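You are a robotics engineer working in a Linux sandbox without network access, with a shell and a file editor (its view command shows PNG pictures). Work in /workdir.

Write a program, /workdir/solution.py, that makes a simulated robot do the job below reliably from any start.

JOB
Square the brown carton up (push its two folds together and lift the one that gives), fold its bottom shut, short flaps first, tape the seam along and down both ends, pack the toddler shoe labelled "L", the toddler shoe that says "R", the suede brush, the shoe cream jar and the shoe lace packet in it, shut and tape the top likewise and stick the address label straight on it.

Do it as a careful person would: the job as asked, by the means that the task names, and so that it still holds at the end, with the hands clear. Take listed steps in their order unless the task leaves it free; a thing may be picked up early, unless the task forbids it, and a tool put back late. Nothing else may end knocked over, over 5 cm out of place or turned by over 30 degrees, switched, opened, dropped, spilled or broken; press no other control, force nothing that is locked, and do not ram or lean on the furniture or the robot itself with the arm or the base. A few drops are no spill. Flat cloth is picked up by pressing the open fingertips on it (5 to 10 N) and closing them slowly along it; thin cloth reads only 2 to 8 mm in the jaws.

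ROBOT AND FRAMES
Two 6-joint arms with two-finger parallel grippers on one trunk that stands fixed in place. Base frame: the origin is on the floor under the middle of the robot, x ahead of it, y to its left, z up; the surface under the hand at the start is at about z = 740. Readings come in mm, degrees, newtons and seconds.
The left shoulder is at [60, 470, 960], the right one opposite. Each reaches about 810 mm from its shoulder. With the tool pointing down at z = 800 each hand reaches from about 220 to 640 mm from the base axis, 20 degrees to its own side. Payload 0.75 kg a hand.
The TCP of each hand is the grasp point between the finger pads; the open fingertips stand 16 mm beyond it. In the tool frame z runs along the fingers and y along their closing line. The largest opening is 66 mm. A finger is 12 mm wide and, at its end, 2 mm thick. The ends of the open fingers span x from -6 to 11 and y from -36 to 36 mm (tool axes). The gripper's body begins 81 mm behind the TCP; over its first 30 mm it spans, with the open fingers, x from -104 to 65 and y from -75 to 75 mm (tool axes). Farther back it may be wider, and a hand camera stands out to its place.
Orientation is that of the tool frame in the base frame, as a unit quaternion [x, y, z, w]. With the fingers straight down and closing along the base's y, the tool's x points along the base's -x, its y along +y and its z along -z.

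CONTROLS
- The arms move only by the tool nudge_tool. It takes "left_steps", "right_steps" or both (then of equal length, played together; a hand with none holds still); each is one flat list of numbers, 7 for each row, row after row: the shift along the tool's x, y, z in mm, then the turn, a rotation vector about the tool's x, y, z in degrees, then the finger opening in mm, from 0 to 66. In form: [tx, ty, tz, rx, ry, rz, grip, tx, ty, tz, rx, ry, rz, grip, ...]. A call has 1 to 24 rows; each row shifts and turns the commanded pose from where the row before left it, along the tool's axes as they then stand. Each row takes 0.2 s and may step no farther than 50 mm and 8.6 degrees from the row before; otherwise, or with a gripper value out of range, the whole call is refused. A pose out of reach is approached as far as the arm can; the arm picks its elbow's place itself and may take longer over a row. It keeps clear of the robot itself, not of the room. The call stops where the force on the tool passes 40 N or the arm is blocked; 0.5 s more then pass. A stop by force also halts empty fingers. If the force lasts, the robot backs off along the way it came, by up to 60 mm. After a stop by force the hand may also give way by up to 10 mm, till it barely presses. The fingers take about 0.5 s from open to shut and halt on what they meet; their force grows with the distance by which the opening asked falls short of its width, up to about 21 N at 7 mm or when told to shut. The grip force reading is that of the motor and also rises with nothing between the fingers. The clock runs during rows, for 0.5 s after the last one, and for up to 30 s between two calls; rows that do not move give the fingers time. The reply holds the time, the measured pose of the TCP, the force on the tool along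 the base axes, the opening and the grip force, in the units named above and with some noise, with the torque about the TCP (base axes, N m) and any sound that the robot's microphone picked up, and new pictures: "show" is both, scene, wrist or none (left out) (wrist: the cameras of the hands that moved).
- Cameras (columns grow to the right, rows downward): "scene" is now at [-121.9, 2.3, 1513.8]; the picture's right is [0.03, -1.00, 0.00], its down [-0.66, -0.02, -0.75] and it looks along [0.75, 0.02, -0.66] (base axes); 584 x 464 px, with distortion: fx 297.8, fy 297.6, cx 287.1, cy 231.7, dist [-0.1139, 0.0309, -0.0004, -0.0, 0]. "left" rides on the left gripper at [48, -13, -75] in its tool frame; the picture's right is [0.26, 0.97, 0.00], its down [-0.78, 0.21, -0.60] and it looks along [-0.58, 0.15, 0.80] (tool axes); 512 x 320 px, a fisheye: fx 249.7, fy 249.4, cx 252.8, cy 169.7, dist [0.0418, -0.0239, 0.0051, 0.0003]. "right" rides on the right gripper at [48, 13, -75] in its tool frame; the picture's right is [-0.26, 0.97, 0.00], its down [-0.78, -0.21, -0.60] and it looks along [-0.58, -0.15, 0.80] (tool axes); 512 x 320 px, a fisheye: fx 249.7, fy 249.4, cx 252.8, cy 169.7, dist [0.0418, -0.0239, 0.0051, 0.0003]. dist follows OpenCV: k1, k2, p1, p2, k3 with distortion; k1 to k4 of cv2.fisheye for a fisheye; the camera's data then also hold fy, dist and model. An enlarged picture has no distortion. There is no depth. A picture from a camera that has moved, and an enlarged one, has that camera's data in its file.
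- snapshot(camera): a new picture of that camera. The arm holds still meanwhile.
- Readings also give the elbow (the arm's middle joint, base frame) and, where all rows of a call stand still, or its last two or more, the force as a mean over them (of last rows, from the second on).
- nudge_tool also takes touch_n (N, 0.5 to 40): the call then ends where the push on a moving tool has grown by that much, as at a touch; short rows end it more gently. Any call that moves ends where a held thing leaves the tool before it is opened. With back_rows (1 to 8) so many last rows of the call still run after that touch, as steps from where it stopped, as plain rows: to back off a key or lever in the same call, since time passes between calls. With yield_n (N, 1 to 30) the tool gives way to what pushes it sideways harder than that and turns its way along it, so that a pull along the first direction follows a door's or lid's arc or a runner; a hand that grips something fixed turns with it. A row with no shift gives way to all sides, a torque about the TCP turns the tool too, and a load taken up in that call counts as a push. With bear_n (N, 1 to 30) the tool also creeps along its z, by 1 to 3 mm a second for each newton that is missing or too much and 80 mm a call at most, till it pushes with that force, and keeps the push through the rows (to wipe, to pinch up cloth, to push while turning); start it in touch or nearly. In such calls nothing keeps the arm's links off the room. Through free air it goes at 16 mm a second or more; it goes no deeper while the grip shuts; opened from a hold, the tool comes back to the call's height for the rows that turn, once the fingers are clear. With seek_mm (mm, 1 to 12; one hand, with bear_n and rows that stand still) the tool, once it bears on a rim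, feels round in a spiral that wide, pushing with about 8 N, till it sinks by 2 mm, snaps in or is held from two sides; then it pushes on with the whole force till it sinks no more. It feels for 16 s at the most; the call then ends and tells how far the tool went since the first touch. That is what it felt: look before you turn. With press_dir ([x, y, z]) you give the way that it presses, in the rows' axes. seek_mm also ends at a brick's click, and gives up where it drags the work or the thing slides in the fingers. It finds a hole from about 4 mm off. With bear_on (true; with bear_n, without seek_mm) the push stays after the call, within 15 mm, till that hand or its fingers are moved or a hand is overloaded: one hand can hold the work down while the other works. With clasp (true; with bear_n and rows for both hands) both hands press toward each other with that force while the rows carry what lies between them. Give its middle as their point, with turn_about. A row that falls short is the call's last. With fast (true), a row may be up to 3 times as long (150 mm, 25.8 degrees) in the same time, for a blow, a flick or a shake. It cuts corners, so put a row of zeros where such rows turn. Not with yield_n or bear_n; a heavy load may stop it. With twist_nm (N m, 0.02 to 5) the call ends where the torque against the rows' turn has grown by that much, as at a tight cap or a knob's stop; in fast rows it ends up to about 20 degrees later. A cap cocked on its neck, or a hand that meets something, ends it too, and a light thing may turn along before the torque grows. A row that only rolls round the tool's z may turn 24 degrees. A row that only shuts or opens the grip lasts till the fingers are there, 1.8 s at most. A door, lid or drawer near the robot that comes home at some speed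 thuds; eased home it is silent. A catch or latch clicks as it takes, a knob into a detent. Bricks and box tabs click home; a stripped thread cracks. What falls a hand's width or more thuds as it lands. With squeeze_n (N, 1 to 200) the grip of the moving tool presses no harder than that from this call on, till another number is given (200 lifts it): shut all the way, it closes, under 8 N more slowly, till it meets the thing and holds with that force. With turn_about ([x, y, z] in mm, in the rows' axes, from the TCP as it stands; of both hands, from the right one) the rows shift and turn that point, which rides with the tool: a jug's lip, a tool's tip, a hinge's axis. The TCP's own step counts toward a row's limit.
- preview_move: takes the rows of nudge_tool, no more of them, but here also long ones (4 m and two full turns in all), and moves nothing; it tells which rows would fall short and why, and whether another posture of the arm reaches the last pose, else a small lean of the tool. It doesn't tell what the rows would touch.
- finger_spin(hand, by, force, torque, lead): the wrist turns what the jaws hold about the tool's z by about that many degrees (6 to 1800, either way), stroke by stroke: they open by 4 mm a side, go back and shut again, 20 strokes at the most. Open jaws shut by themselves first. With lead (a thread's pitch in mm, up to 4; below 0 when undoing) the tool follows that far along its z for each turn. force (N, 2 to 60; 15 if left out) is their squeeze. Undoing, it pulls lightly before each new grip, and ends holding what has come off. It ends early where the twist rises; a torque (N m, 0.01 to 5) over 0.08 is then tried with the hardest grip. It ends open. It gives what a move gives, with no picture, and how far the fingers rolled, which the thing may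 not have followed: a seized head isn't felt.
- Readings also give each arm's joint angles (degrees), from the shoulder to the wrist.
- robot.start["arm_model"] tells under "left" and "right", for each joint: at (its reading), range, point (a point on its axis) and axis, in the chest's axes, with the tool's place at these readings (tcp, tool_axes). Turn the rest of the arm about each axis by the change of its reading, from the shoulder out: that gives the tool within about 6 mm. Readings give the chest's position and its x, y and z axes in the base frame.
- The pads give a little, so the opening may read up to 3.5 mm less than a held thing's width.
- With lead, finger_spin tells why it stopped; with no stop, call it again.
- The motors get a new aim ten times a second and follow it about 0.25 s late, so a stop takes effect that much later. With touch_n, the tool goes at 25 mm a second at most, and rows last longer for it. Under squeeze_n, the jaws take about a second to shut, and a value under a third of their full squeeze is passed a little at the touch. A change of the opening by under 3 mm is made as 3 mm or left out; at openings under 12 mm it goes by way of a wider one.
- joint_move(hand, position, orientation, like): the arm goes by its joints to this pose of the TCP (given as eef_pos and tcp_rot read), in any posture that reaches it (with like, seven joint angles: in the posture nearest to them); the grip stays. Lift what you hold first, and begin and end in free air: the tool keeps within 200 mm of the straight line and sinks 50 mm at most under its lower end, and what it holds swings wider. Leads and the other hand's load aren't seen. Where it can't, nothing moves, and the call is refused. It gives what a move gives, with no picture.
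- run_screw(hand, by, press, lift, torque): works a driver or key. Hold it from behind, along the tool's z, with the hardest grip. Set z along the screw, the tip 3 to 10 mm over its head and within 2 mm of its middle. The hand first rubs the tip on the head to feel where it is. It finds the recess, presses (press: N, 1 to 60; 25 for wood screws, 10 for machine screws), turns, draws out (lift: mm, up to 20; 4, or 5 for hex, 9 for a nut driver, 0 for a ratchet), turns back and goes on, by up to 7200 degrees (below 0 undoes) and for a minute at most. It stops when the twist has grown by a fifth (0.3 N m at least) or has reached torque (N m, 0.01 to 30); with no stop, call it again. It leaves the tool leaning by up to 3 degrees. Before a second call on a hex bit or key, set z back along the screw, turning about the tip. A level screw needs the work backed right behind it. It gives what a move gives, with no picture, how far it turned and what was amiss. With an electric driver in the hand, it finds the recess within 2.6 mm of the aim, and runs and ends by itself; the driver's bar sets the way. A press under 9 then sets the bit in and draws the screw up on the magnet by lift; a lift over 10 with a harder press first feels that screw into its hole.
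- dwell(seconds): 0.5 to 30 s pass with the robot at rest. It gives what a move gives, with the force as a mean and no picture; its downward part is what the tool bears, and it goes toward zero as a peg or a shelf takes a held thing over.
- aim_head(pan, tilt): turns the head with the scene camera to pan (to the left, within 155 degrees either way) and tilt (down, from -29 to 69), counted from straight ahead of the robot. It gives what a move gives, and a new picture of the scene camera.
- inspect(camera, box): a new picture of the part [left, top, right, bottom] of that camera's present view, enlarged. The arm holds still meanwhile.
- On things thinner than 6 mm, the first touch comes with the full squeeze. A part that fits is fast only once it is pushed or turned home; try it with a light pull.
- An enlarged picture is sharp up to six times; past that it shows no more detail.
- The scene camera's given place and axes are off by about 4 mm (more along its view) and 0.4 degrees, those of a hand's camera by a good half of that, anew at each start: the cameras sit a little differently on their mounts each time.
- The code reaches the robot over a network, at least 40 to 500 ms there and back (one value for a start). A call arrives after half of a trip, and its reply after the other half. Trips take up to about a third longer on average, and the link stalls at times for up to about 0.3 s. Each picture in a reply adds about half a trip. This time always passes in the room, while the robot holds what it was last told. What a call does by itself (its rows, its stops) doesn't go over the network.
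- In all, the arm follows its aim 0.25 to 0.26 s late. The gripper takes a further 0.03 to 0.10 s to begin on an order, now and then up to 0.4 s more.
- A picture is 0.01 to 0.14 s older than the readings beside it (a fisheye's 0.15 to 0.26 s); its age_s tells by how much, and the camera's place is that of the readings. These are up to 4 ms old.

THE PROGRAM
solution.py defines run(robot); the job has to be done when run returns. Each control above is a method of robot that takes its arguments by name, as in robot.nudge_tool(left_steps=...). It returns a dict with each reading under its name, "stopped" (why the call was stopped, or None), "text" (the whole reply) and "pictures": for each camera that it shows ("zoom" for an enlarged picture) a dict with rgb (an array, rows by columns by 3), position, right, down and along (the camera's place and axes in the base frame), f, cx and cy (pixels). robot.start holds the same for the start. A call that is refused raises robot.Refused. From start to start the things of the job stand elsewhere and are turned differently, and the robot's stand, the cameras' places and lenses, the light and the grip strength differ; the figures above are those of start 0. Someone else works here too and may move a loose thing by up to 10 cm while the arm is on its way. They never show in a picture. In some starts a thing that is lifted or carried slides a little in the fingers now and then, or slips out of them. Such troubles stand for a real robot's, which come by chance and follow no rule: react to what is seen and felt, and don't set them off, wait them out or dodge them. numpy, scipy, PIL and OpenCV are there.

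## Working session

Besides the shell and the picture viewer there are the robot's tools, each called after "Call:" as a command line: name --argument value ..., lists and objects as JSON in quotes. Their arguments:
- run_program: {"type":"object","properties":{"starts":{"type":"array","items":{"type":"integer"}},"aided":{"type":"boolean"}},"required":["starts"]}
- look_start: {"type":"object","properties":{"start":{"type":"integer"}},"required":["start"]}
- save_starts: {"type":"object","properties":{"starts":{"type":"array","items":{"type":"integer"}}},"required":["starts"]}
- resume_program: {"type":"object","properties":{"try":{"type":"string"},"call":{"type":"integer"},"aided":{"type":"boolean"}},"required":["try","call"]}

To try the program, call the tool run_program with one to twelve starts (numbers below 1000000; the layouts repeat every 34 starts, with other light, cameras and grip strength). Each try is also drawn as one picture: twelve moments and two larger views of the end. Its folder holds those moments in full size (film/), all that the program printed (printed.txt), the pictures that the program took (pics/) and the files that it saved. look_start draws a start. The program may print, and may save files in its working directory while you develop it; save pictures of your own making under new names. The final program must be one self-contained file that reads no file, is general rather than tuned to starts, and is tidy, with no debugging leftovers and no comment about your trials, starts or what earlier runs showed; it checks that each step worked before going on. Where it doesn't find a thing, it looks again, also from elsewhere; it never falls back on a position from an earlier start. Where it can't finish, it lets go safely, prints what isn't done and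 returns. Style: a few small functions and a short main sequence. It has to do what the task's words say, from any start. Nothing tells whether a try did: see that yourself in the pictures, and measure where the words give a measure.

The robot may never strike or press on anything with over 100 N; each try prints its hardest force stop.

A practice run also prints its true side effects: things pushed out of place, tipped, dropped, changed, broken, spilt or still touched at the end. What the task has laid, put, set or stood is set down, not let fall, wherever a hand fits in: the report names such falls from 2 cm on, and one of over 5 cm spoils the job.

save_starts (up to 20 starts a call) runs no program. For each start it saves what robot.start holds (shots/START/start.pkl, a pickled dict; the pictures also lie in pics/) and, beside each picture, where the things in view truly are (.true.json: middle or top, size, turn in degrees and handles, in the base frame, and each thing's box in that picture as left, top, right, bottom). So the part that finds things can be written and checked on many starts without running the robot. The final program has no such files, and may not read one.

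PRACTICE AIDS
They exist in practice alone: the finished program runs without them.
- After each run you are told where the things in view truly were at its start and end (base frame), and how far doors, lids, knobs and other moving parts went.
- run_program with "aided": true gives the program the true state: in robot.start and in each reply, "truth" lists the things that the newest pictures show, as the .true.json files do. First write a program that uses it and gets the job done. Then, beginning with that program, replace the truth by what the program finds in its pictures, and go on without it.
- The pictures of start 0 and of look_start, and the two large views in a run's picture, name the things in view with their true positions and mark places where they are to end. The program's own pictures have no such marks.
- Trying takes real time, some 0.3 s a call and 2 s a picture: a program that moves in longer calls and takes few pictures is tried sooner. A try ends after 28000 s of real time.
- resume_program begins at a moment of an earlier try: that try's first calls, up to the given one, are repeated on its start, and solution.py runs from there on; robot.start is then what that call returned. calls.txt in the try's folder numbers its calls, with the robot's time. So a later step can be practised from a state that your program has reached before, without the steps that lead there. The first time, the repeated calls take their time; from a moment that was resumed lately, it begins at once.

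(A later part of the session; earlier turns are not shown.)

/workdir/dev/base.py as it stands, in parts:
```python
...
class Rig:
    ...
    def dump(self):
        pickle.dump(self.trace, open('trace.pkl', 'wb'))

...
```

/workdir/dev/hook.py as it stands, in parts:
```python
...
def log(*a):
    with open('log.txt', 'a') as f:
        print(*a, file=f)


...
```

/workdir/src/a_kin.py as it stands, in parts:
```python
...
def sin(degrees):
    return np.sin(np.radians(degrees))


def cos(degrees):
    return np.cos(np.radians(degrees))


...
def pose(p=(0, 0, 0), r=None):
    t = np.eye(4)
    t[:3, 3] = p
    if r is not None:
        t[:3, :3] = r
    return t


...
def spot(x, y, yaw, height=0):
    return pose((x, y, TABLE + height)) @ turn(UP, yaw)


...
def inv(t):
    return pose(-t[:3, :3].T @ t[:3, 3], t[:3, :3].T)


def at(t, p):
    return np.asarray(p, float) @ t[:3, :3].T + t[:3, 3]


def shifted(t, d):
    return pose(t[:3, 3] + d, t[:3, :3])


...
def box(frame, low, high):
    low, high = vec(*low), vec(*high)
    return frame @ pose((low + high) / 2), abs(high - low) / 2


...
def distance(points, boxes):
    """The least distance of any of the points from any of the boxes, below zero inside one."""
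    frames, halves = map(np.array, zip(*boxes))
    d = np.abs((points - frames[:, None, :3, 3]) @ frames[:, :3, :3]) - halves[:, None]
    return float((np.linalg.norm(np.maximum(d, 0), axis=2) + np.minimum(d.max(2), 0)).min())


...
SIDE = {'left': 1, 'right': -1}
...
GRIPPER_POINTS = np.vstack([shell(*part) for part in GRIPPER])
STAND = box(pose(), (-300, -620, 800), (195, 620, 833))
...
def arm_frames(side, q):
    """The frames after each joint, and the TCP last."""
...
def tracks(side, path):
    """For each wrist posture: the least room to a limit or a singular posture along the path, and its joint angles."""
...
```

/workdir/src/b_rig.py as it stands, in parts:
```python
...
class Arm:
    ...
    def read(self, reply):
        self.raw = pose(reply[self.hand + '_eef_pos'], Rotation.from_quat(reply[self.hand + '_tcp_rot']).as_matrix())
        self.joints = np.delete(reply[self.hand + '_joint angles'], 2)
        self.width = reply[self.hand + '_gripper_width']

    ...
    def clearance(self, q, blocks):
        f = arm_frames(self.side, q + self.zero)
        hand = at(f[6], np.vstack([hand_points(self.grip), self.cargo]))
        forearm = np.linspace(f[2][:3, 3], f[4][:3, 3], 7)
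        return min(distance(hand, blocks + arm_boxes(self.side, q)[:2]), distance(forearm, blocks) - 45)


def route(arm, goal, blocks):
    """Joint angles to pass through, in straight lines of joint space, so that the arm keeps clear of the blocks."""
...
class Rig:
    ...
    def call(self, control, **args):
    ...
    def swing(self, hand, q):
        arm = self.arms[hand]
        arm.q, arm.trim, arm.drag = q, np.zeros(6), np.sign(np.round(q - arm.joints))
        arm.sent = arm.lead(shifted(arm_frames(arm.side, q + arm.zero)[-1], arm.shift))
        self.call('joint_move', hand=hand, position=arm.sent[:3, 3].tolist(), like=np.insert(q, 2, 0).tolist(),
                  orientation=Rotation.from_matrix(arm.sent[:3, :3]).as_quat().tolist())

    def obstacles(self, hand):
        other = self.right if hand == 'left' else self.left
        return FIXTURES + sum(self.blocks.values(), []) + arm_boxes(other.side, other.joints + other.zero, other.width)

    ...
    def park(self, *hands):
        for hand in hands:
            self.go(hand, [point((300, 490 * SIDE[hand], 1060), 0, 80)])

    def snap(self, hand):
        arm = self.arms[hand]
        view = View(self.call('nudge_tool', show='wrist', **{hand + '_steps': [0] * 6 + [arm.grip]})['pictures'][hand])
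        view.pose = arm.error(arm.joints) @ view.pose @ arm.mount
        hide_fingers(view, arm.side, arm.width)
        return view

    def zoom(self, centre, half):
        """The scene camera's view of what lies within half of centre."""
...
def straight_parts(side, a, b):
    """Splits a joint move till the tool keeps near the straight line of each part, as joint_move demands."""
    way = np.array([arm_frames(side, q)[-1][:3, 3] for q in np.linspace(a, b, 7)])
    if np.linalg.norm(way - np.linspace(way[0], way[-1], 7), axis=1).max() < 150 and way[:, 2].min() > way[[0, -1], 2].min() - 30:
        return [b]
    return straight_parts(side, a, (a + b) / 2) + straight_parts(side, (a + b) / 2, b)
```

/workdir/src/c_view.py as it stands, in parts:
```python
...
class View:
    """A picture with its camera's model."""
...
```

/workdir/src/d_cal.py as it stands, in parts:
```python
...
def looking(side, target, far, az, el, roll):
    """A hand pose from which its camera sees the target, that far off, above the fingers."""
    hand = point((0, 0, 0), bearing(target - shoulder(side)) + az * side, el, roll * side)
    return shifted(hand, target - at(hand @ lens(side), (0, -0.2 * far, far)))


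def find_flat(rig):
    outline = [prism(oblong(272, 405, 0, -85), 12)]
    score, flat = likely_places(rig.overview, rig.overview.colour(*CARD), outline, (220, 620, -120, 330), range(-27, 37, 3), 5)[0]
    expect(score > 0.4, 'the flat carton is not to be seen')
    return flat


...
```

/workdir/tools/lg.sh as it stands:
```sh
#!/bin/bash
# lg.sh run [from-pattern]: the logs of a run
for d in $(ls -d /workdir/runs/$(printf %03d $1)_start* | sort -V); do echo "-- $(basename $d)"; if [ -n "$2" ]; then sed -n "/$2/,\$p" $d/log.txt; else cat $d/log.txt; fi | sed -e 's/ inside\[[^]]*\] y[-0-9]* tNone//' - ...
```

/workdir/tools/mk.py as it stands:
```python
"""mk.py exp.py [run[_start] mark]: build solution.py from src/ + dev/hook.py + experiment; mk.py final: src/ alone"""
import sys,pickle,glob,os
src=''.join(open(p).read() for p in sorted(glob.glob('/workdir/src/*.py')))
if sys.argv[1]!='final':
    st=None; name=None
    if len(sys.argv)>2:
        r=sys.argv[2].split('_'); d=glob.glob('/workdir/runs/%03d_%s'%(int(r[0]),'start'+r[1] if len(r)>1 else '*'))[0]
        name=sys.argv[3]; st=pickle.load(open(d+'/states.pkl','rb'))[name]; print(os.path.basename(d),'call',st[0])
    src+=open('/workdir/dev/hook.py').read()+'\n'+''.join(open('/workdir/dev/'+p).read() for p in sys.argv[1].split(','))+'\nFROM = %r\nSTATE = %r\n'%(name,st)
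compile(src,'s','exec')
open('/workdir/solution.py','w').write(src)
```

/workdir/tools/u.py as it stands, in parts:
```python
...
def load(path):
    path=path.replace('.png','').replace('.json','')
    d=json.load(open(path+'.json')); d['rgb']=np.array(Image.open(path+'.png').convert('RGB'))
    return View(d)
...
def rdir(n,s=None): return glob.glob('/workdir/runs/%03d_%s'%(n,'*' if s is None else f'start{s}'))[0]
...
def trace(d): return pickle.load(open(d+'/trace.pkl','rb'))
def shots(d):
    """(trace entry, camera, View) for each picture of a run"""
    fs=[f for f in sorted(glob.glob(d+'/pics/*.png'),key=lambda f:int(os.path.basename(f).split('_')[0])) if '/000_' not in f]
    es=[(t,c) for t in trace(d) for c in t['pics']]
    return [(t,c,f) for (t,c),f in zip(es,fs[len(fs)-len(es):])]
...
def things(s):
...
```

Call:
run_program --starts '[12,27,6,29]' --aided true

```text
start 12: the program ran to its end; ended at 232 s after 131 calls; force stops 0; side effects: none; picture: runs/068_start12/film.png
truly, at the start (base frame, mm): brown carton middle [441.0, 100.0, 742.0], turned -90.0 degrees; toddler shoe middle [371.0, 385.0, 762.0], turned 0.0 degrees; brown carton inside top [396.0, 100.0, 828.0], turned -90.0 degrees; toddler shoe middle [669.0, 396.0, 762.0], turned -71.0 degrees; suede brush middle [504.0, 267.0, 754.0], turned -34.0 degrees; shoe cream jar middle [558.0, 453.0, 759.0], turned -73.0 degrees; shoe lace packet middle [606.0, 263.0, 751.0], turned -88.0 degrees; address label middle [511.0, -450.0, 815.0], turned -90.0 degrees; brown carton back bottom flap middle [347.0, -70.0, 752.0], turned to 0.0 degrees (shut 90.0, open 0.0); brown carton back wall middle [441.0, -70.0, 752.0], turned to 178.0 degrees (shut 90.0, open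 0.0); brown carton front bottom flap middle [347.0, 100.0, 742.0], turned to 0.0 degrees (shut 90.0, open 0.0); brown carton back top flap middle [535.0, -70.0, 752.0], turned to 0.0 degrees (shut 90.0, open 0.0); brown carton left bottom flap middle [351.0, 135.0, 749.0], turned to 0.0 degrees (shut 90.0, open 0.0); brown carton left wall middle [441.0, 135.0, 749.0], turned to 2.0 degrees (shut 90.0, open 0.0); red tape gun middle [455.0, -298.0, 769.0], turned 5.0 degrees; brown carton front top flap middle [535.0, 100.0, 742.0], turned to 0.0 degrees (shut 90.0, open 0.0)
truly, at the end (base frame, mm): brown carton middle [357.0, -100.0, 876.0], turned -32.0 degrees; toddler shoe middle [371.0, 385.0, 762.0], turned 0.0 degrees; brown carton inside top [402.0, -27.0, 921.0], turned -32.0 degrees; toddler shoe middle [669.0, 396.0, 762.0], turned -71.0 degrees; suede brush middle [504.0, 269.0, 754.0], turned -33.0 degrees; shoe cream jar middle [558.0, 453.0, 759.0], turned -73.0 degrees; shoe lace packet middle [610.0, 263.0, 751.0], turned -83.0 degrees; address label middle [511.0, -450.0, 815.0], turned -90.0 degrees; brown carton front bottom flap middle [356.0, -101.0, 970.0], turned to -1.3 degrees (shut 90.0, open 0.0); brown carton right bottom flap middle [473.0, -69.0, 927.0], turned to 84.9 degrees (shut 90.0, open 0.0); brown carton back bottom flap middle [454.0, 44.0, 970.0], turned to -1.3 degrees (shut 90.0, open 0.0); brown carton right wall middle [509.0, -93.0, 876.0], turned to 87.7 degrees (shut 90.0, open 0.0); brown carton left bottom flap middle [325.0, 20.0, 956.0], turned to 41.5 degrees (shut 90.0, open 0.0); brown carton back wall middle [454.0, 43.0, 876.0], turned to 92.3 degrees (shut 90.0, open 0.0); brown carton left wall middle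 [302.0, 36.0, 876.0], turned to 87.7 degrees (shut 90.0, open 0.0); red tape gun middle [455.0, -298.0, 769.0], turned 5.0 degrees
truly, parts that move: brown carton back bottom flap turns from 90 (shut) to 0 (open) degrees: 0 at the start, -3.5 to 1 on the way, -1.3 at the end; brown carton back wall turns from 90 (shut) to 0 (open) degrees: 178 at the start, 82 to 178 on the way, 92.3 at the end; brown carton front bottom flap turns from 90 (shut) to 0 (open) degrees: 0 at the start, -3.4 to 1.4 on the way, -1.3 at the end; brown carton back top flap turns from 90 (shut) to 0 (open) degrees: 0 at the start, 0 to 3.6 on the way, 3.6 at the end; brown carton left bottom flap turns from 90 (shut) to 0 (open) degrees: 0 at the start, 0 to 76.1 on the way, 41.5 at the end; brown carton left wall turns from 90 (shut) to 0 (open) degrees: 2 at the start, 2 to 98 on the way, 87.7 at the end; brown carton front top flap turns from 90 (shut) to 0 (open) degrees: 0 at the start, 0 to 1.7 on the way, 1.7 at the end; brown carton left top flap turns from 90 (shut) to 0 (open) degrees: 0 at the start, 0 to 0 on the way, 0 at the end

start 27: the program ran to its end; ended at 325 s after 153 calls; force stops 1, the hardest at 40 N; side effects: pc carton front bottom is still touched; pc gun is still touched; pc carton back bottom is still touched; picture: runs/068_start27/film.png
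truly, at the start (base frame, mm): brown carton middle [290.0, 147.0, 742.0], turned -79.0 degrees; toddler shoe middle [334.0, 442.0, 762.0], turned 8.0 degrees; brown carton inside top [246.0, 138.0, 828.0], turned -79.0 degrees; toddler shoe middle [390.0, 352.0, 762.0], turned 10.0 degrees; suede brush middle [433.0, 541.0, 754.0], turned -50.0 degrees; shoe cream jar middle [569.0, 262.0, 759.0], turned 17.0 degrees; shoe lace packet middle [618.0, 419.0, 751.0], turned 128.0 degrees; address label middle [556.0, -433.0, 815.0], turned -81.0 degrees; brown carton back wall middle [323.0, -20.0, 752.0], turned to 178.0 degrees (shut 90.0, open 0.0); brown carton back top flap middle [415.0, -2.0, 752.0], turned to 0.0 degrees (shut 90.0, open 0.0); brown carton back bottom flap middle [231.0, -38.0, 752.0], turned to 0.0 degrees (shut 90.0, open 0.0); brown carton front top flap middle [382.0, 165.0, 742.0], turned to 0.0 degrees (shut 90.0, open 0.0); brown carton left wall middle [283.0, 181.0, 749.0], turned to 2.0 degrees (shut 90.0, open 0.0); brown carton left top flap middle [371.0, 199.0, 749.0], turned to 0.0 degrees (shut 90.0, open 0.0); brown carton front bottom flap middle [198.0, 129.0, 742.0], turned to 0.0 degrees (shut 90.0, open 0.0); red tape gun middle [418.0, -230.0, 769.0], turned 12.0 degrees
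truly, at the end (base frame, mm): brown carton middle [324.0, -77.0, 876.0], turned -32.0 degrees; toddler shoe middle [334.0, 442.0, 762.0], turned 8.0 degrees; brown carton inside top [370.0, -3.0, 921.0], turned -32.0 degrees; toddler shoe middle [391.0, 353.0, 762.0], turned 9.0 degrees; suede brush middle [433.0, 541.0, 754.0], turned -50.0 degrees; shoe cream jar middle [577.0, 261.0, 759.0], turned 21.0 degrees; shoe lace packet middle [618.0, 419.0, 751.0], turned 128.0 degrees; address label middle [556.0, -433.0, 815.0], turned -81.0 degrees; brown carton left bottom flap middle [305.0, 35.0, 923.0], turned to 89.9 degrees (shut 90.0, open 0.0); brown carton front bottom flap middle [347.0, -40.0, 928.0], turned to 89.4 degrees (shut 90.0, open 0.0); brown carton back bottom flap middle [398.0, 30.0, 928.0], turned to 89.1 degrees (shut 90.0, open 0.0); red tape gun middle [453.0, -225.0, 771.0], turned 13.0 degrees; brown carton left wall middle [269.0, 60.0, 876.0], turned to 87.7 degrees (shut 90.0, open 0.0); brown carton back wall middle [421.0, 67.0, 876.0], turned to 92.3 degrees (shut 90.0, open 0.0); brown carton right bottom flap middle [440.0, -45.0, 923.0], turned to 90.0 degrees (shut 90.0, open 0.0); brown carton left top flap middle [269.0, 60.0, 787.0], turned to 0.0 degrees (shut 90.0, open 0.0)
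truly, parts that move: brown carton back wall turns from 90 (shut) to 0 (open) degrees: 178 at the start, 82.6 to 178 on the way, 92.3 at the end; brown carton back top flap turns from 90 (shut) to 0 (open) degrees: 0 at the start, -0.4 to 2.4 on the way, 2.4 at the end; brown carton back bottom flap turns from 90 (shut) to 0 (open) degrees: 0 at the start, -3.3 to 89.8 on the way, 89.1 at the end; brown carton front top flap turns from 90 (shut) to 0 (open) degrees: 0 at the start, -2.1 to 3.7 on the way, 0.5 at the end; brown carton left wall turns from 90 (shut) to 0 (open) degrees: 2 at the start, 2 to 97.4 on the way, 87.7 at the end; brown carton left top flap turns from 90 (shut) to 0 (open) degrees: 0 at the start, 0 to 0 on the way, 0 at the end; brown carton front bottom flap turns from 90 (shut) to 0 (open) degrees: 0 at the start, -2.9 to 90.3 on the way, 89.4 at the end; brown carton left bottom flap turns from 90 (shut) to 0 (open) degrees: 0 at the start, 0 to 116 on the way, 89.9 at the end

start 6: the program ran to its end; ended at 118 s after 69 calls; force stops 0; side effects: pc carton back is still touched; picture: runs/068_start6/film.png
truly, at the start (base frame, mm): brown carton middle [395.0, 34.0, 742.0], turned -105.0 degrees; toddler shoe middle [336.0, 232.0, 762.0], turned -6.0 degrees; brown carton inside top [352.0, 46.0, 828.0], turned -105.0 degrees; toddler shoe middle [511.0, 263.0, 762.0], turned 8.0 degrees; suede brush middle [564.0, 72.0, 754.0], turned 70.0 degrees; shoe cream jar middle [409.0, 382.0, 759.0], turned -106.0 degrees; shoe lace packet middle [690.0, 264.0, 751.0], turned 150.0 degrees; address label middle [557.0, -560.0, 815.0], turned -104.0 degrees; brown carton back bottom flap middle [261.0, -106.0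, 752.0], turned to 0.0 degrees (shut 90.0, open 0.0); brown carton left bottom flap middle [317.0, 91.0, 749.0], turned to 0.0 degrees (shut 90.0, open 0.0); brown carton left wall middle [404.0, 68.0, 749.0], turned to 2.0 degrees (shut 90.0, open 0.0); brown carton back wall middle [352.0, -130.0, 752.0], turned to 178.0 degrees (shut 90.0, open 0.0); brown carton front bottom flap middle [304.0, 58.0, 742.0], turned to 0.0 degrees (shut 90.0, open 0.0); brown carton left top flap middle [491.0, 45.0, 749.0], turned to 0.0 degrees (shut 90.0, open 0.0); brown carton back top flap middle [442.0, -154.0, 752.0], turned to 0.0 degrees (shut 90.0, open 0.0); brown carton front top flap middle [486.0, 11.0, 742.0], turned to 0.0 degrees (shut 90.0, open 0.0)
truly, at the end (base frame, mm): brown carton middle [378.0, 77.0, 753.0], turned -87.0 degrees; toddler shoe middle [336.0, 232.0, 762.0], turned -6.0 degrees; brown carton inside top [333.0, 83.0, 840.0], turned -87.0 degrees; toddler shoe middle [511.0, 263.0, 762.0], turned 8.0 degrees; suede brush middle [564.0, 72.0, 754.0], turned 70.0 degrees; shoe cream jar middle [409.0, 382.0, 759.0], turned -106.0 degrees; shoe lace packet middle [690.0, 264.0, 751.0], turned 150.0 degrees; address label middle [557.0, -560.0, 815.0], turned -104.0 degrees; brown carton right wall middle [387.0, -95.0, 834.0], turned to 47.7 degrees (shut 90.0, open 0.0); brown carton right bottom flap middle [297.0, -99.0, 834.0], turned to 1.0 degrees (shut 90.0, open 0.0); brown carton back wall middle [383.0, -24.0, 893.0], turned to 132.3 degrees (shut 90.0, open 0.0); brown carton right top flap middle [477.0, -90.0, 834.0], turned to -0.0 degrees (shut 90.0, open 0.0); brown carton back bottom flap middle [289.0, -29.0, 893.0], turned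 to 0.0 degrees (shut 90.0, open 0.0); brown carton back top flap middle [477.0, -19.0, 893.0], turned to 0.0 degrees (shut 90.0, open 0.0); red tape gun middle [443.0, -360.0, 769.0], turned 16.0 degrees; brown carton left wall middle [374.0, 147.0, 813.0], turned to 47.7 degrees (shut 90.0, open 0.0)
truly, parts that move: brown carton back bottom flap turns from 90 (shut) to 0 (open) degrees: 0 at the start, 0 to 0 on the way, 0 at the end; brown carton left bottom flap turns from 90 (shut) to 0 (open) degrees: 0 at the start, -0.8 to 0 on the way, -0.8 at the end; brown carton left wall turns from 90 (shut) to 0 (open) degrees: 2 at the start, 2 to 97.4 on the way, 47.7 at the end; brown carton back wall turns from 90 (shut) to 0 (open) degrees: 178 at the start, 82.6 to 178 on the way, 132.3 at the end; brown carton front bottom flap turns from 90 (shut) to 0 (open) degrees: 0 at the start, 0 to 1.3 on the way, 1.3 at the end; brown carton left top flap turns from 90 (shut) to 0 (open) degrees: 0 at the start, 0 to 0 on the way, 0 at the end; brown carton back top flap turns from 90 (shut) to 0 (open) degrees: 0 at the start, 0 to 0 on the way, 0 at the end; brown carton front top flap turns from 90 (shut) to 0 (open) degrees: 0 at the start, 0 to 0 on the way, 0 at the end

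start 29: the program ran to its end; ended at 194 s after 109 calls; force stops 1, the hardest at 40 N; side effects: pc carton left bottom is still touched; pc carton front bottom is still touched; picture: runs/068_start29/film.png
truly, at the start (base frame, mm): toddler shoe middle [348.0, 482.0, 762.0], turned -11.0 degrees; brown carton inside top [380.0, 196.0, 828.0], turned -85.0 degrees; toddler shoe middle [586.0, 264.0, 762.0], turned 94.0 degrees; suede brush middle [485.0, 428.0, 754.0], turned 140.0 degrees; shoe cream jar middle [406.0, 583.0, 759.0], turned 140.0 degrees; shoe lace packet middle [600.0, 451.0, 751.0], turned 154.0 degrees; address label middle [394.0, -378.0, 815.0], turned -116.0 degrees; brown carton back bottom flap middle [347.0, 23.0, 752.0], turned to 0.0 degrees (shut 90.0, open 0.0); brown carton back wall middle [440.0, 31.0, 752.0], turned to 178.0 degrees (shut 90.0, open 0.0); brown carton front bottom flap middle [331.0, 192.0, 742.0], turned to 0.0 degrees (shut 90.0, open 0.0); brown carton left bottom flap middle [332.0, 227.0, 749.0], turned to 0.0 degrees (shut 90.0, open 0.0); brown carton back top flap middle [534.0, 40.0, 752.0], turned to 0.0 degrees (shut 90.0, open 0.0); brown carton left wall middle [421.0, 235.0, 749.0], turned to 2.0 degrees (shut 90.0, open 0.0); red tape gun middle [456.0, -154.0, 769.0], turned -1.0 degrees; brown carton left top flap middle [511.0, 244.0, 749.0], turned to 0.0 degrees (shut 90.0, open 0.0); brown carton front top flap middle [518.0, 209.0, 742.0], turned to 0.0 degrees (shut 90.0, open 0.0)
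truly, at the end (base frame, mm): brown carton middle [331.0, -74.0, 876.0], turned -32.0 degrees; toddler shoe middle [348.0, 482.0, 762.0], turned -11.0 degrees; brown carton inside top [377.0, 0.0, 921.0], turned -32.0 degrees; toddler shoe middle [589.0, 263.0, 762.0], turned 92.0 degrees; suede brush middle [485.0, 428.0, 754.0], turned 140.0 degrees; shoe cream jar middle [406.0, 583.0, 759.0], turned 140.0 degrees; shoe lace packet middle [600.0, 451.0, 751.0], turned 154.0 degrees; address label middle [394.0, -378.0, 815.0], turned -116.0 degrees; brown carton left bottom flap middle [308.0, 41.0, 943.0], turned to 62.7 degrees (shut 90.0, open 0.0); brown carton left wall middle [276.0, 63.0, 876.0], turned to 87.7 degrees (shut 90.0, open 0.0); brown carton front bottom flap middle [330.0, -76.0, 970.0], turned to -2.8 degrees (shut 90.0, open 0.0); brown carton back bottom flap middle [429.0, 71.0, 970.0], turned to -1.3 degrees (shut 90.0, open 0.0); brown carton back wall middle [428.0, 70.0, 877.0], turned to 92.3 degrees (shut 90.0, open 0.0); brown carton right bottom flap middle [447.0, -42.0, 927.0], turned to 85.0 degrees (shut 90.0, open 0.0); brown carton left top flap middle [276.0, 63.0, 786.0], turned to 0.0 degrees (shut 90.0, open 0.0); brown carton right wall middle [483.0, -66.0, 876.0], turned to 87.7 degrees (shut 90.0, open 0.0)
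truly, parts that move: brown carton back bottom flap turns from 90 (shut) to 0 (open) degrees: 0 at the start, -5.3 to 1 on the way, -1.3 at the end; brown carton back wall turns from 90 (shut) to 0 (open) degrees: 178 at the start, 83.1 to 178 on the way, 92.3 at the end; brown carton front bottom flap turns from 90 (shut) to 0 (open) degrees: 0 at the start, -5 to 1.3 on the way, -2.8 at the end; brown carton left bottom flap turns from 90 (shut) to 0 (open) degrees: 0 at the start, -0.9 to 74.9 on the way, 62.7 at the end; brown carton back top flap turns from 90 (shut) to 0 (open) degrees: 0 at the start, -0.1 to 1.5 on the way, 1.1 at the end; brown carton left wall turns from 90 (shut) to 0 (open) degrees: 2 at the start, 2 to 96.9 on the way, 87.7 at the end; brown carton left top flap turns from 90 (shut) to 0 (open) degrees: 0 at the start, 0 to 0 on the way, 0 at the end; brown carton front top flap turns from 90 (shut) to 0 (open) degrees: 0 at the start, 0 to 1.6 on the way, 1.6 at the end
```

```bash
cd /workdir && tools/lg.sh 68 "== slide"
```

```text
-- 068_start6
== slide call 44 t 69.4
     T lifted Lw=97 Rw=97 [388, 33, 754] y-90 t6
     T held Lw=50 Rw=50 [380, 75, 752] y-87 t5
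  #61  l [376  65 909] off [-1.6 -3.3  0.8] dq [ 0.4  0.1 -0.1 -0.1 -0.5  0.1] w 0.0 q [ 51  23  91   3  45 -13]
     T held Lw=48 Rw=48 [378, 78, 753] y-87 t5
  #63  l [370 176 909] off [-1.4 -0.6  1.2] dq [ 0.3 -0.2  0.2 -0.5 -0.3  0.6] w 0.0 q [ 41   9 112   9  40 -27]
     T held Lw=48 Rw=48 [378, 77, 753] y-87 t5
  #66  l [364 291 908] off [-2.   0.5 -0.1] dq [ 0.2 -0.2  0.2 -0.1 -0.1 -0.2] w 0.0 q [ 24  -2 126  18  41 -51]
== square call 68 t 118.0
   REFUSED joint_move it found no way there; nothing moved
FAIL Trouble('joint_move was refused: it found no way there; nothing moved') [('dev_main', 1515), ('st_shorts', 1452), ('fold_lying', 884), ('go', 412), ('swing', 395), ('call', 343)]
== end call 68 t 118.0
-- 068_start12
== slide call 41 t 68.5
     T lifted Lw=98 Rw=98 [436, 98, 754] y-95 t6
     T held Lw=92 Rw=92 [436, 99, 742] y-95 t0
  #60  l [432 126 935] off [ 5.5 -5.5 25.2] dq [-0.2 -2.2 -0.7  1.  -0.8 -0.4] w 0.0 q [ 40  17  96  14  42 -33]
     T held Lw=90 Rw=90 [436, 99, 742] y-95 t0
  #62  l [432 122 936] off [ 5.6 -4.5 25.4] dq [-0.1 -2.3 -0.7  0.5 -0.7  0.2] w 0.0 q [ 40  17  95  13  42 -32]
== square call 63 t 106.4
     T right short Lw=89 Rb=41 Rw=89 [450, 106, 743] y-91 t2
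     T held2 Lw=88 Rb=41 Rw=88 [448, 106, 742] y-91 t0
  #79  r [446  27 930] off [ 9.3  4.4 31.8] dq [-0.3 -1.9 -1.4 -0.7 -0.7  0.1] w 0.0 q [  50   36   69    9   42 -104]
     T held2 Lw=89 Rb=41 Rw=89 [448, 106, 742] y-91 t0
  #81  r [446  31 930] off [ 9.1  2.  32.3] dq [-0.5 -2.2 -0.9 -0.2 -0.8 -0.2] w 0.0 q [  50   36   68    9   42 -103]
     T both shorts Lb=41 Lw=86 Rb=40 Rw=86 [450, 108, 742] y-98 t0
== shorts call 93 t 161.1
     T stood Fb=-3 Kb=-3 Lb=41 Rb=40 Rw=83 [317, -74, 876] y-31 t90
== stand call 110 t 190.4
     T sunk Ft=2 Lb=42 Lw=88 Rb=85 [357, -100, 876] y-32 t90
FAIL Trouble('a place is out of reach of the left arm') [('dev_main', 1515), ('st_bottom', 1463), ('shut', 1461), ('fold_right_long', 977), ('go', 407)]
== end call 131 t 231.4
-- 068_start27
== slide call 42 t 83.7
     T lifted Lw=97 Rw=97 [397, 161, 753] y-83 t6
     T held Lw=91 Rw=91 [397, 162, 742] y-84 t0
  #61  l [389 186 935] off [ 7.3 -7.  21.1] dq [ 0.1 -1.6 -1.4  0.4 -0.5  0. ] w 0.0 q [ 36   4 114  14  38 -25]
== square call 62 t 123.7
     T right short Lw=90 Rb=41 Rw=90 [409, 172, 743] y-81 t1
     T held2 Lw=88 Rb=41 Rw=88 [406, 172, 742] y-80 t0
  #76  r [417  94 932] off [ 6.6  5.6 36.3] dq [-0.3 -2.3 -1.   0.2 -1.  -0.1] w 0.0 q [  58   46   50    5   47 -104]
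     T held2 Lw=90 Rb=41 Rw=90 [406, 172, 742] y-80 t0
  #78  r [416  99 931] off [ 6.7  4.9 36.2] dq [-0.2 -2.1 -1.4  0.  -0.6 -0.1] w 0.0 q [  58   47   48    4   49 -104]
     T both shorts Lb=42 Lw=85 Rb=41 Rw=85 [416, 173, 742] y-85 t1
== shorts call 90 t 182.1
     T stood Fb=-2 Kb=-2 Lb=42 Lw=85 Rb=41 Rw=85 [330, -71, 876] y-29 t90
== stand call 106 t 215.1
     T sunk Ft=2 Lb=87 Lw=88 Rb=69 Rw=88 [316, -67, 876] y-32 t90
     T right long Fb=48 Lb=89 Lw=88 Rb=85 Rw=88 [321, -80, 876] y-32 t90
     T shut Fb=90 Kb=90 Lb=90 Lw=88 Rb=90 [324, -77, 876] y-32 t90
  #145  l [325   9 936] off [-1.7 -3.3 13.9] dq [ 0.4 -1.2 -0.   1.3 -0.4  0.4] w 0.0 q [  40   30   98  -94  -63 -124]
== bottom call 146 t 312.2
   #153 STOP ['taping', 'take_gun', 'settle', 'move'] stopped in row 2 (right hand): the force on the tool passed its limit at 40 N
FAIL Trouble('stopped in row 2 (right hand): the force on the tool passed its limit at 40 N) [('dev_main', 1515), ('st_tape1', 1477), ('taping', 1466), ('take_gun', 1079), ('settle', 385), ('move', 376), ('call', 351)]
== end call 153 t 324.8
-- 068_start29
== slide call 43 t 68.7
     T lifted Lw=97 Rw=97 [406, 185, 753] y-84 t5
     T held Lw=91 Rw=91 [406, 186, 742] y-84 t0
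  #58  l [398 209 936] off [ 6.9 -8.  21.8] dq [ 0.3 -1.9 -1.   0.9 -1.1 -0.3] w 0.0 q [ 35   4 114  12  38 -30]
== square call 59 t 97.9
     T right short Lw=90 Rb=41 Rw=90 [416, 194, 743] y-82 t1
     T held2 Lw=89 Rb=41 Rw=89 [413, 195, 742] y-82 t0
  #74  r [424 118 930] off [ 7.5  6.6 35.3] dq [-0.3 -1.7 -1.9  0.2 -0.8 -0.5] w 0.0 q [  55   51   41   11   53 -109]
     T both shorts Lb=40 Lw=86 Rb=41 Rw=86 [423, 194, 742] y-88 t0
== shorts call 84 t 144.6
     T stood Fb=-2 Kb=-2 Lb=40 Lw=84 Rb=41 Rw=84 [324, -87, 877] y-29 t90
== stand call 104 t 177.4
   #109 STOP ['st_bottom', 'shut', 'sink_shorts', 'move'] stopped in row 11 (right hand): the force on the tool passed its limit at 40 N
FAIL Trouble('stopped in row 11 (right hand): the force on the tool passed its limit at 40 N) [('dev_main', 1515), ('st_bottom', 1463), ('shut', 1460), ('sink_shorts', 956), ('move', 376), ('call', 351)]
== end call 109 t 194.1
```

```bash
cd /workdir && grep -n "def " dev/p1.py dev/p2.py | cut -c1-140; grep -n -A22 "def fold_short_lying\|def lying_short\|def fold_lying" dev/p1.py | head -60
```

```text
dev/p1.py:1:def point(tip, az, el, roll=0):
dev/p1.py:5:def flat_frame(x, y, yaw):
dev/p1.py:8:def standing(x, y, yaw, z=137):
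dev/p1.py:11:def lying(F):
dev/p1.py:14:def back(t, d):
dev/p1.py:17:def raised(t, d):
dev/p1.py:20:def yaw_of(t):
dev/p1.py:23:def flap_tip(wall, a, r, along=0, off=6):
dev/p1.py:28:def flaps(g, tag=''):
dev/p1.py:29:    def one(t):
dev/p1.py:34:def true_lying(g, guess):
dev/p1.py:38:def true_standing(g, guess):
dev/p1.py:49:def stand(g, C, W):
dev/p1.py:51:    def K(s):
dev/p1.py:66:def sink_shorts(g, W):
dev/p1.py:67:    def P(wall, a):
dev/p1.py:77:def wedge(W, s, h, lean=0, t=-15):
dev/p1.py:80:def right_fold(W, a, press=14):
dev/p1.py:83:def left_fold(W, a, press=14):
dev/p1.py:86:def fold_right_long(g, W):
dev/p1.py:100:def fold_left_long(g, W):
dev/p1.py:110:def on_gun(rho):
dev/p1.py:113:def gun_at(W, s, h, phi, t=0):
dev/p1.py:118:def gunrel(g):
dev/p1.py:124:def gun_way(G, W, H, yaw):
dev/p1.py:126:    def tilted(a):
dev/p1.py:136:def take_gun(g, G, W, rho=55):
dev/p1.py:153:def taper(g, W):
dev/p1.py:155:    def step(*keys, speed=30, rest=1):
dev/p1.py:162:def tape(g, W):
dev/p2.py:1:def put_gun(g, G, W, yaw):
dev/p2.py:11:def flip(g, W, goal, squeeze=12, low=28):
dev/p2.py:12:    def K(psi):
dev/p2.py:15:    def hand(side, psi, gap):
dev/p2.py:31:def true_upright(g, guess):
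dev/p2.py:42:def grasp(kind, lean):
dev/p2.py:46:def pack(g, W, kind, I, t, s, tilt, lean):
dev/p2.py:49:    def score(c):
dev/p2.py:74:def true_item(g, word, k=0):
dev/p2.py:78:def rake(g, kind, I, pull=110):
dev/p2.py:95:def push_shorts(g, W):
dev/p2.py:96:    def P(side, a):
dev/p2.py:106:    def Q(wall, a):
dev/p2.py:116:def on_label(az=45, el=8, roll=90):
dev/p2.py:119:def take_label(g, A, W):
```

```bash
cd /workdir && python3 tools/tv.py 68 12 64 72; python3 tools/tv.py 68 12 111 130; python3 tools/tv.py 68 27 147 153; python3 tools/tv.py 68 29 105 109
```

```text
64 joint fold_lying/go/swing |l [426 126 910] off [6 -5 25] F [-3 3 14] q3 95 q5 41 |r [304 -96 890] off [0 0 1] F [5 5 -5] q3 137 q5 -33   
65 nudge fold_lying |r [308 -46 860] off [0 2 1] F [-3 -6 3] q3 128 q5 -33   
66 nudge fold_lying/settle   
67 nudge fold_lying/settle   
68 nudge fold_lying |r [380 29 860] off [-12 4 -7] F [-16 -17 4] q3 101 q5 -27   
69 nudge fold_lying   
70 nudge fold_lying/settle   
71 nudge fold_lying |r [297 -134 1000] off [0 -2 3] F [6 5 -1] q3 138 q5 -17   
72 inspe _flat/zoom_carton/zoom Kb=-1 Lw=89 Rb=41 [450, 106, 743] y-91 t2  
111 joint t/sink_shorts/go/swing |l [397 226 1085] off [0 3 -3] F [6 -4 2] q3 96 q5 62 |r [507 -67 1140] off [0 0 -2] F [-7 -9 -5] q3 62 q5 52   
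112 joint t/sink_shorts/go/swing |r [449 -107 1031] off [1 0 1] F [7 7 2] q3 84 q5 50   
113 joint t/sink_shorts/go/swing |r [423 -54 1023] off [0 -1 -2] F [1 1 4] q3 84 q5 46   
114 joint t/sink_shorts/go/swing |r [361 -18 1083] off [1 -1 -3] F [-7 -7 -4] q3 71 q5 65   
115 joint t/sink_shorts/go/swing |r [414 -81 1033] off [0 -1 -2] F [0 0 3] q3 72 q5 68   
116 nudge shut/sink_shorts |r [443 -32 991] off [-1 -1 -1] F [-6 -8 -1] q3 59 q5 68   
117 nudge hut/sink_shorts/settle   
118 nudge hut/sink_shorts/settle   
119 nudge shut/sink_shorts |r [433 -26 912] off [-1 3 4] F [-1 2 7] q3 71 q5 54   
120 nudge shut/sink_shorts |r [415 -43 1034] off [0 1 1] F [0 0 -4] q3 62 q5 71   
121 nudge shut/sink_shorts |r [293 57 991] off [0 -1 0] F [2 2 4] q3 62 q5 67   
122 nudge hut/sink_shorts/settle   
123 nudge hut/sink_shorts/settle   
124 nudge shut/sink_shorts |r [304 50 912] off [-1 9 27] F [0 4 21] q3 73 q5 52   
125 nudge shut/sink_shorts |r [297 26 1034] off [-2 2 1] F [0 0 -4] q3 64 q5 70   
126 nudge shut/sink_shorts |r [245 -59 1062] off [1 2 1] F [4 8 3] q3 88 q5 67   
127 inspe _work/zoom_carton/zoom Fb=-1 Ft=2 Kb=-1 Lb=42 Lw=88 Rb=85 [357, -100, 876] y-32 t90  
128 joint ld_right_long/go/swing |r [369 -53 1125] off [0 1 -1] F [-5 -7 -5] q3 71 q5 66   
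129 joint ld_right_long/go/swing |r [300 -61 1077] off [1 -1 0] F [6 8 2] q3 81 q5 72   
130 joint ld_right_long/go/swing |r [258 -58 1119] off [0 -1 -1] F [6 7 1] q3 91 q5 77   
147 aim_h taping/true_things |l [326 12 922] off [-1 -4 14] F [-4 3 14] q3 97 q5 -63 |r [364 -226 1036] off [1 0 2] F [6 3 0] q3 115 q5 -60 Fb=90 Kb=90 Lb=90 Lw=88 Rb=90 [324, -77, 876] y-32 t90  
148 joint ping/take_gun/go/swing |r [352 -259 864] off [1 0 0] F [1 0 3] q3 138 q5 20   
149 nudge taping/take_gun |r [352 -259 814] off [-1 1 0] F [1 1 2] q3 140 q5 18   
150 nudge taping/take_gun/settle   
151 nudge taping/take_gun/settle   
152 nudge taping/take_gun |r [374 -254 771] off [15 12 27] F [-12 -8 34] q3 135 q5 19   
153 nudge taping/take_gun/settle |l [326 12 922] off [-1 -5 14] F [1 0 2] q3 97 q5 -63 |r [374 -254 771] off [16 14 28] F [0 0 4] q3 135 q5 20   stopped in row 2 (right hand): the force on the tool passed its limit at 40 N (the reading
105 nudge shut/sink_shorts |l [397 226 1085] off [0 0 0] F [5 -4 1] q3 94 q5 66 |r [438 -35 912] off [-6 6 15] F [0 2 8] q3 73 q5 52   
106 nudge shut/sink_shorts   
107 nudge shut/sink_shorts |r [421 -53 1034] off [-1 0 -2] F [-1 1 -5] q3 65 q5 69   
108 nudge shut/sink_shorts |r [296 43 991] off [0 0 -1] F [2 1 3] q3 68 q5 62   
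109 nudge shut/sink_shorts |l [397 226 1085] off [0 2 1] F [0 1 -1] q3 94 q5 66 |r [307 37 912] off [12 3 57] F [-1 -2 6] q3 76 q5 50   stopped in row 11 (right hand): the force on the tool passed its limit at 40 N (the readin
```

```bash
cd /workdir && ls runs/068_start27/ runs/068_start27/film | head -40; sed -n 110,152p dev/p1.py
```

```text
runs/068_start27/:
calls.txt
film
film.png
log.txt
pics
printed.txt
solution.py
states.pkl
trace.pkl
truth.pkl

runs/068_start27/film:
00_0s.png
01_19s.png
02_41s.png
03_59s.png
04_80s.png
05_104s.png
06_126s.png
07_163s.png
08_191s.png
09_228s.png
10_289s.png
11_325s.png
def on_gun(rho):
    return point((-45 + 12 * np.cos(np.radians(rho)), -15, -1 - 12 * np.sin(np.radians(rho))), 0, rho, 180)

def gun_at(W, s, h, phi, t=0):
    c, n = np.cos(np.radians(phi)), np.sin(np.radians(phi))
    x, y = vec(0, -n, -c), vec(0, -c, n)
    return W @ pose((t, s, 54 + h), np.c_[x, y, np.cross(x, y)]) @ pose((-142, 51.5, 1))

def gunrel(g):
    for t in g.truth('tape gun'):
        I = inv(g.R.tcp @ inv(g.mem['hold']))
        c, h = at(I, t['centre']), at(I, t['handles'][0])
        return c, c + 1.5 * (c - h + (-94, -17, 0))

def gun_way(G, W, H, yaw):
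    nose = vec(148, -52, -29)
    def tilted(a):
        k = pose(r=turn(UP, yaw * min(a / 16, 1))) @ G
        slide = k[:3, 0] * 230 * (np.cos(np.radians(a)) - 1)
        k = k @ pose(r=turn((0, 1, 0), a))
        return shifted(k, at(G, nose) + slide - at(k, nose)) @ H
    up = [tilted(a) for a in np.linspace(0, 56, 15)]
    end = gun_at(W, -185, 10, 12) @ H
    mid = blend(up[-1], end, 0.5)
    return up, [raised(up[-1], 25), raised(mid, 35), end]

def take_gun(g, G, W, rho=55):
    H = g.mem['hold'] = on_gun(rho)
    for yaw in (0, -10, -20, -30, -40):
        up, way = gun_way(G, W, H, yaw)
        r = room(-1, up + densely(way)); log('   yaw', yaw, r, path_postures(-1, up + densely(way))[0][1][::3].round().astype(int).tolist() if r > -99 else '')
        if r > 11: break
    T = up[0]
    go(g, 'right', [raised(back(T, 40), 60), T] + up + densely(way))
    g.move(right=raised(back(T, 40), 10), grip=45); g.settle('right')
    g.move(right=T, speed=60, rest=1); g.settle('right')
    g.jaws('right', 0, rest=2)
    g.move(right=up, speed=80, spin=25, rest=1, show='scene'); log('   gun', g.R.width, gunrel(g))
    g.R.burden = vec(*at(inv(H), (25, 0, -4)), 4)
    g.move(right=way, speed=100, spin=30, rest=1, show='scene'); log('   gun', g.R.width, gunrel(g))
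    nose = gunrel(g)[1] if abs(gunrel(g)[1][2]) < 60 else vec(0, 0, 0)
    g.mem['hold'] = on_gun(rho + nose[2] / 3.3)
```

View /workdir/runs/068_start27/film.png

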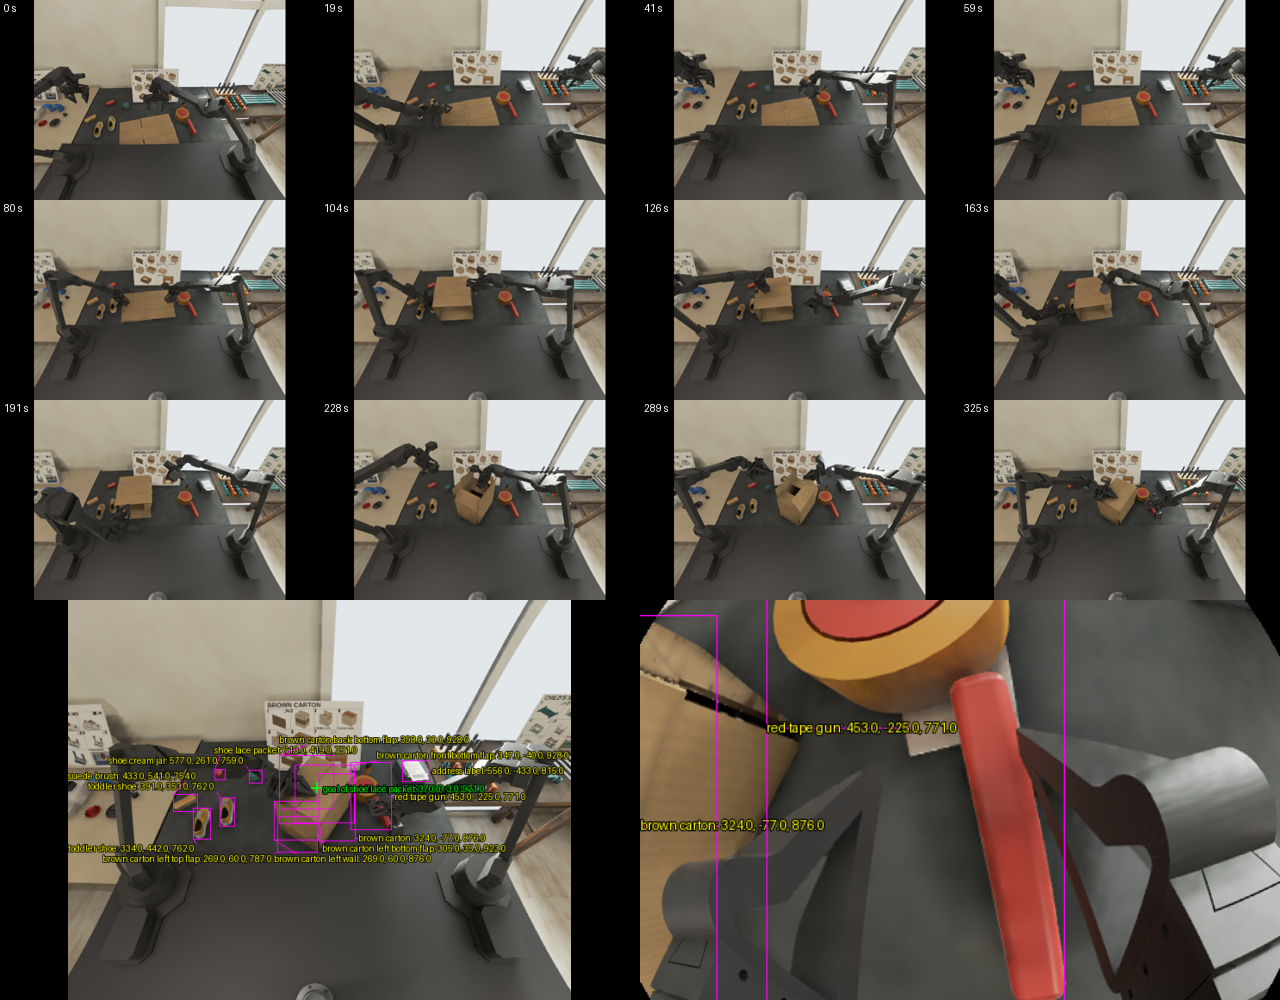

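```bash
cd /workdir && cat > /tmp/a.py <<'E'
exec(open('/workdir/tools/u.py').read())
d=rdir(68,27); T=trace(d)
st=pickle.loads(pickle.load(open(d+'/states.pkl','rb'))['bottom'][1])
R=st['arms']['right'][2]; print(R['zero'],R['shift'])
for e in T:
    if e['n']==147: print([t for t in e['r']['truth'] if 'gun' in t['name']])
    if 148<=e['n']<=153:
        q=np.delete(e['r']['right_joint angles'],2); f=arm_frames(-1,q+R['zero'])[-1]; f=shifted(f,R['shift'])
        P=at(f,GRIPPER_POINTS); i=np.argmin([distance(p[None],[STAND]) for p in P])
        print(e['n'],q,q-e['q']['right'],distance(P,[STAND]),P[i],e['r']['right_wrist_torque'],e['r']['right_gripper_width'])
E
python3 /tmp/a.py
```

```text
[-1.1 -0.5  0.3  4.5  1.7 -2. ] [ 9.3 -6.6 -0.4]
[]
148 [ 49.5   1.8 138.7 -68.6  20.6 -84.4] [-0.1  0.2 -0.1 -0.6 -0.2  0.8] 52.6387041934725 [ 209.6 -265.8  883.6] [0.16, 0.06, 0.15] 0.0
149 [ 49.8  11.5 140.5 -97.6  18.3 -52.9] [ 0.2 -0.1  0.   0.3 -0.   0.3] 12.82740333943925 [ 207.7 -264.9  834.6] [-0.12, -0.15, -0.09] 50.5
150 [ 49.6  12.  140.6 -99.3  18.1 -52.3] [-0.   0.4  0.1 -1.4 -0.2  0.9] 12.894328269710002 [ 207.9 -267.6  832. ] [-0.06, -0.09, -0.03] 50.5
151 [ 49.8  12.  140.5 -98.   18.4 -52.9] [ 0.2  0.4  0.  -0.1  0.1  0.3] 12.436867653079162 [ 207.4 -266.4  832.3] [0.09, 0.13, 0.11] 50.5
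152 [  46.9   19.4  135.4 -119.8   19.9  -34.6] [ 0.1 -3.2 -1.  -0.2  1.  -1.8] 23.201777849925488 [ 212.7 -261.6  848. ] [-0.71, -0.14, -0.07] 50.4
153 [  46.9   19.5  135.2 -120.5   20.2  -34.5] [ 0.1 -3.1 -1.2 -0.9  1.3 -1.7] 24.054748860555883 [ 214.3 -261.7  847.4] [-0.15, -0.21, -0.02] 50.3
```

```bash
cd /workdir && cat > /tmp/a.py <<'E'
exec(open('/workdir/tools/u.py').read())
for s in (12,27,6,29,0,3):
    try:
        t=things(s)['red tape gun']; G=spot(*t['centre'][:2],t['yaw'],29); print(s,t['centre'],t['yaw'],t['size'],at(inv(G),t['handles']))
    except Exception as e: print(s,e)
d=rdir(68,27); T=trace(d)
for e in T:
    for t in e['r'].get('truth',[]):
        if 'gun' in t['name'] and e['pics']: print(e['n'],t['centre'],t['yaw'],end='; ')
st=pickle.loads(pickle.load(open(d+'/states.pkl','rb'))['bottom'][1]); print(st['gun'])
for e,c,f in shots(d):
    if c=='right': print(np.delete(e['r']['right_joint angles'],2))
E
python3 /tmp/a.py
```

```text
12 [455.0, -298.0, 769.0] 5.0 [307.0, 125.0, 58.0] [[-93.8 -16.9   0. ]]
27 [418.0, -230.0, 769.0] 12.0 [307.0, 125.0, 58.0] [[-93.8 -17.9   0. ]]
6 'red tape gun'
29 [456.0, -154.0, 769.0] -1.0 [307.0, 125.0, 58.0] [[-93.7 -16.6   0. ]]
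0 'red tape gun'
3 'red tape gun'
3 [418.0, -230.0, 769.0] 12.0; 4 [418.0, -230.0, 769.0] 12.0; 21 [418.0, -230.0, 769.0] 12.0; 24 [418.0, -230.0, 769.0] 12.0; 30 [418.0, -230.0, 769.0] 12.0; 31 [418.0, -230.0, 769.0] 12.0; 32 [418.0, -230.0, 769.0] 12.0; 33 [418.0, -230.0, 769.0] 12.0; 41 [418.0, -230.0, 769.0] 12.0; [[   1.    -0.2    0.   418. ]
 [   0.2    1.     0.  -230. ]
 [   0.     0.     1.   769. ]
 [   0.     0.     0.     1. ]]
[63.  34.  71.5 -0.3 72.4  1.7]
[  47.8   30.6   83.1   16.8   52.4 -122.2]
[  59.6   16.5  111.8  -21.2   14.6 -113. ]
[ 73.8  35.   73.8 -15.9  57.5 119.5]
[ 60.3  17.9 106.9  21.5  18.7 110.5]
```

```bash
cd /workdir && cat > dev/cal2.py <<'E'
def dev_main(g):
    g.blocks['unknown'] = [box(pose(), (200, -700, 700), (900, 700, 815)), box(pose(), (620, -450, 700), (900, 450, 1040))]
    g.park('left', 'right')
    g.overview = View(g.call('aim_head', pan=0, tilt=52)['pictures']['scene'])
    flat = find_flat(g); pickle.dump(flat, open('flat.pkl', 'wb'))
    g.zoom(at(flat, (0, -85, 10)), 240)
    rng = np.random.default_rng(3)
    for hand, side in SIDE.items():
        arm = g.arms[hand]; C = []
        while len(C) < 250:
            t = looking(side, at(flat, (0, rng.uniform(20, 140) * side - 85, 12)), rng.uniform(200, 260), rng.uniform(-120, 120), rng.uniform(25, 90), rng.uniform(-180, 180))
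            if t[2, 3] < 850: continue
            C += [tr[0] for r, tr in tracks(side, [t]) if r > 8 and arm.clearance(tr[0], g.obstacles(hand)) > 20]
        C = np.array(C); feat = np.c_[np.sin(np.radians(C[:, 3:])), np.cos(np.radians(C[:, 3:])), C[:, :3] / 60]; pick_ = [0]
        while len(pick_) < 18: pick_.append(int(np.min(np.linalg.norm(feat[:, None] - feat[pick_], axis=2), axis=1).argmax()))
        left = [C[i] for i in pick_]
        while left:
            q = left.pop(int(np.argmin([np.abs(x - arm.joints).max() for x in left]))); start = arm.joints
            try:
                for via in route(arm, q, g.obstacles(hand)):
                    for x in straight_parts(side, start, via): g.swing(hand, x)
                    start = via
                g.snap(hand)
            except Trouble as e: log(e)
        g.park(hand)
E
python3 tools/mk.py cal2.py
```

```text
(no output)
```

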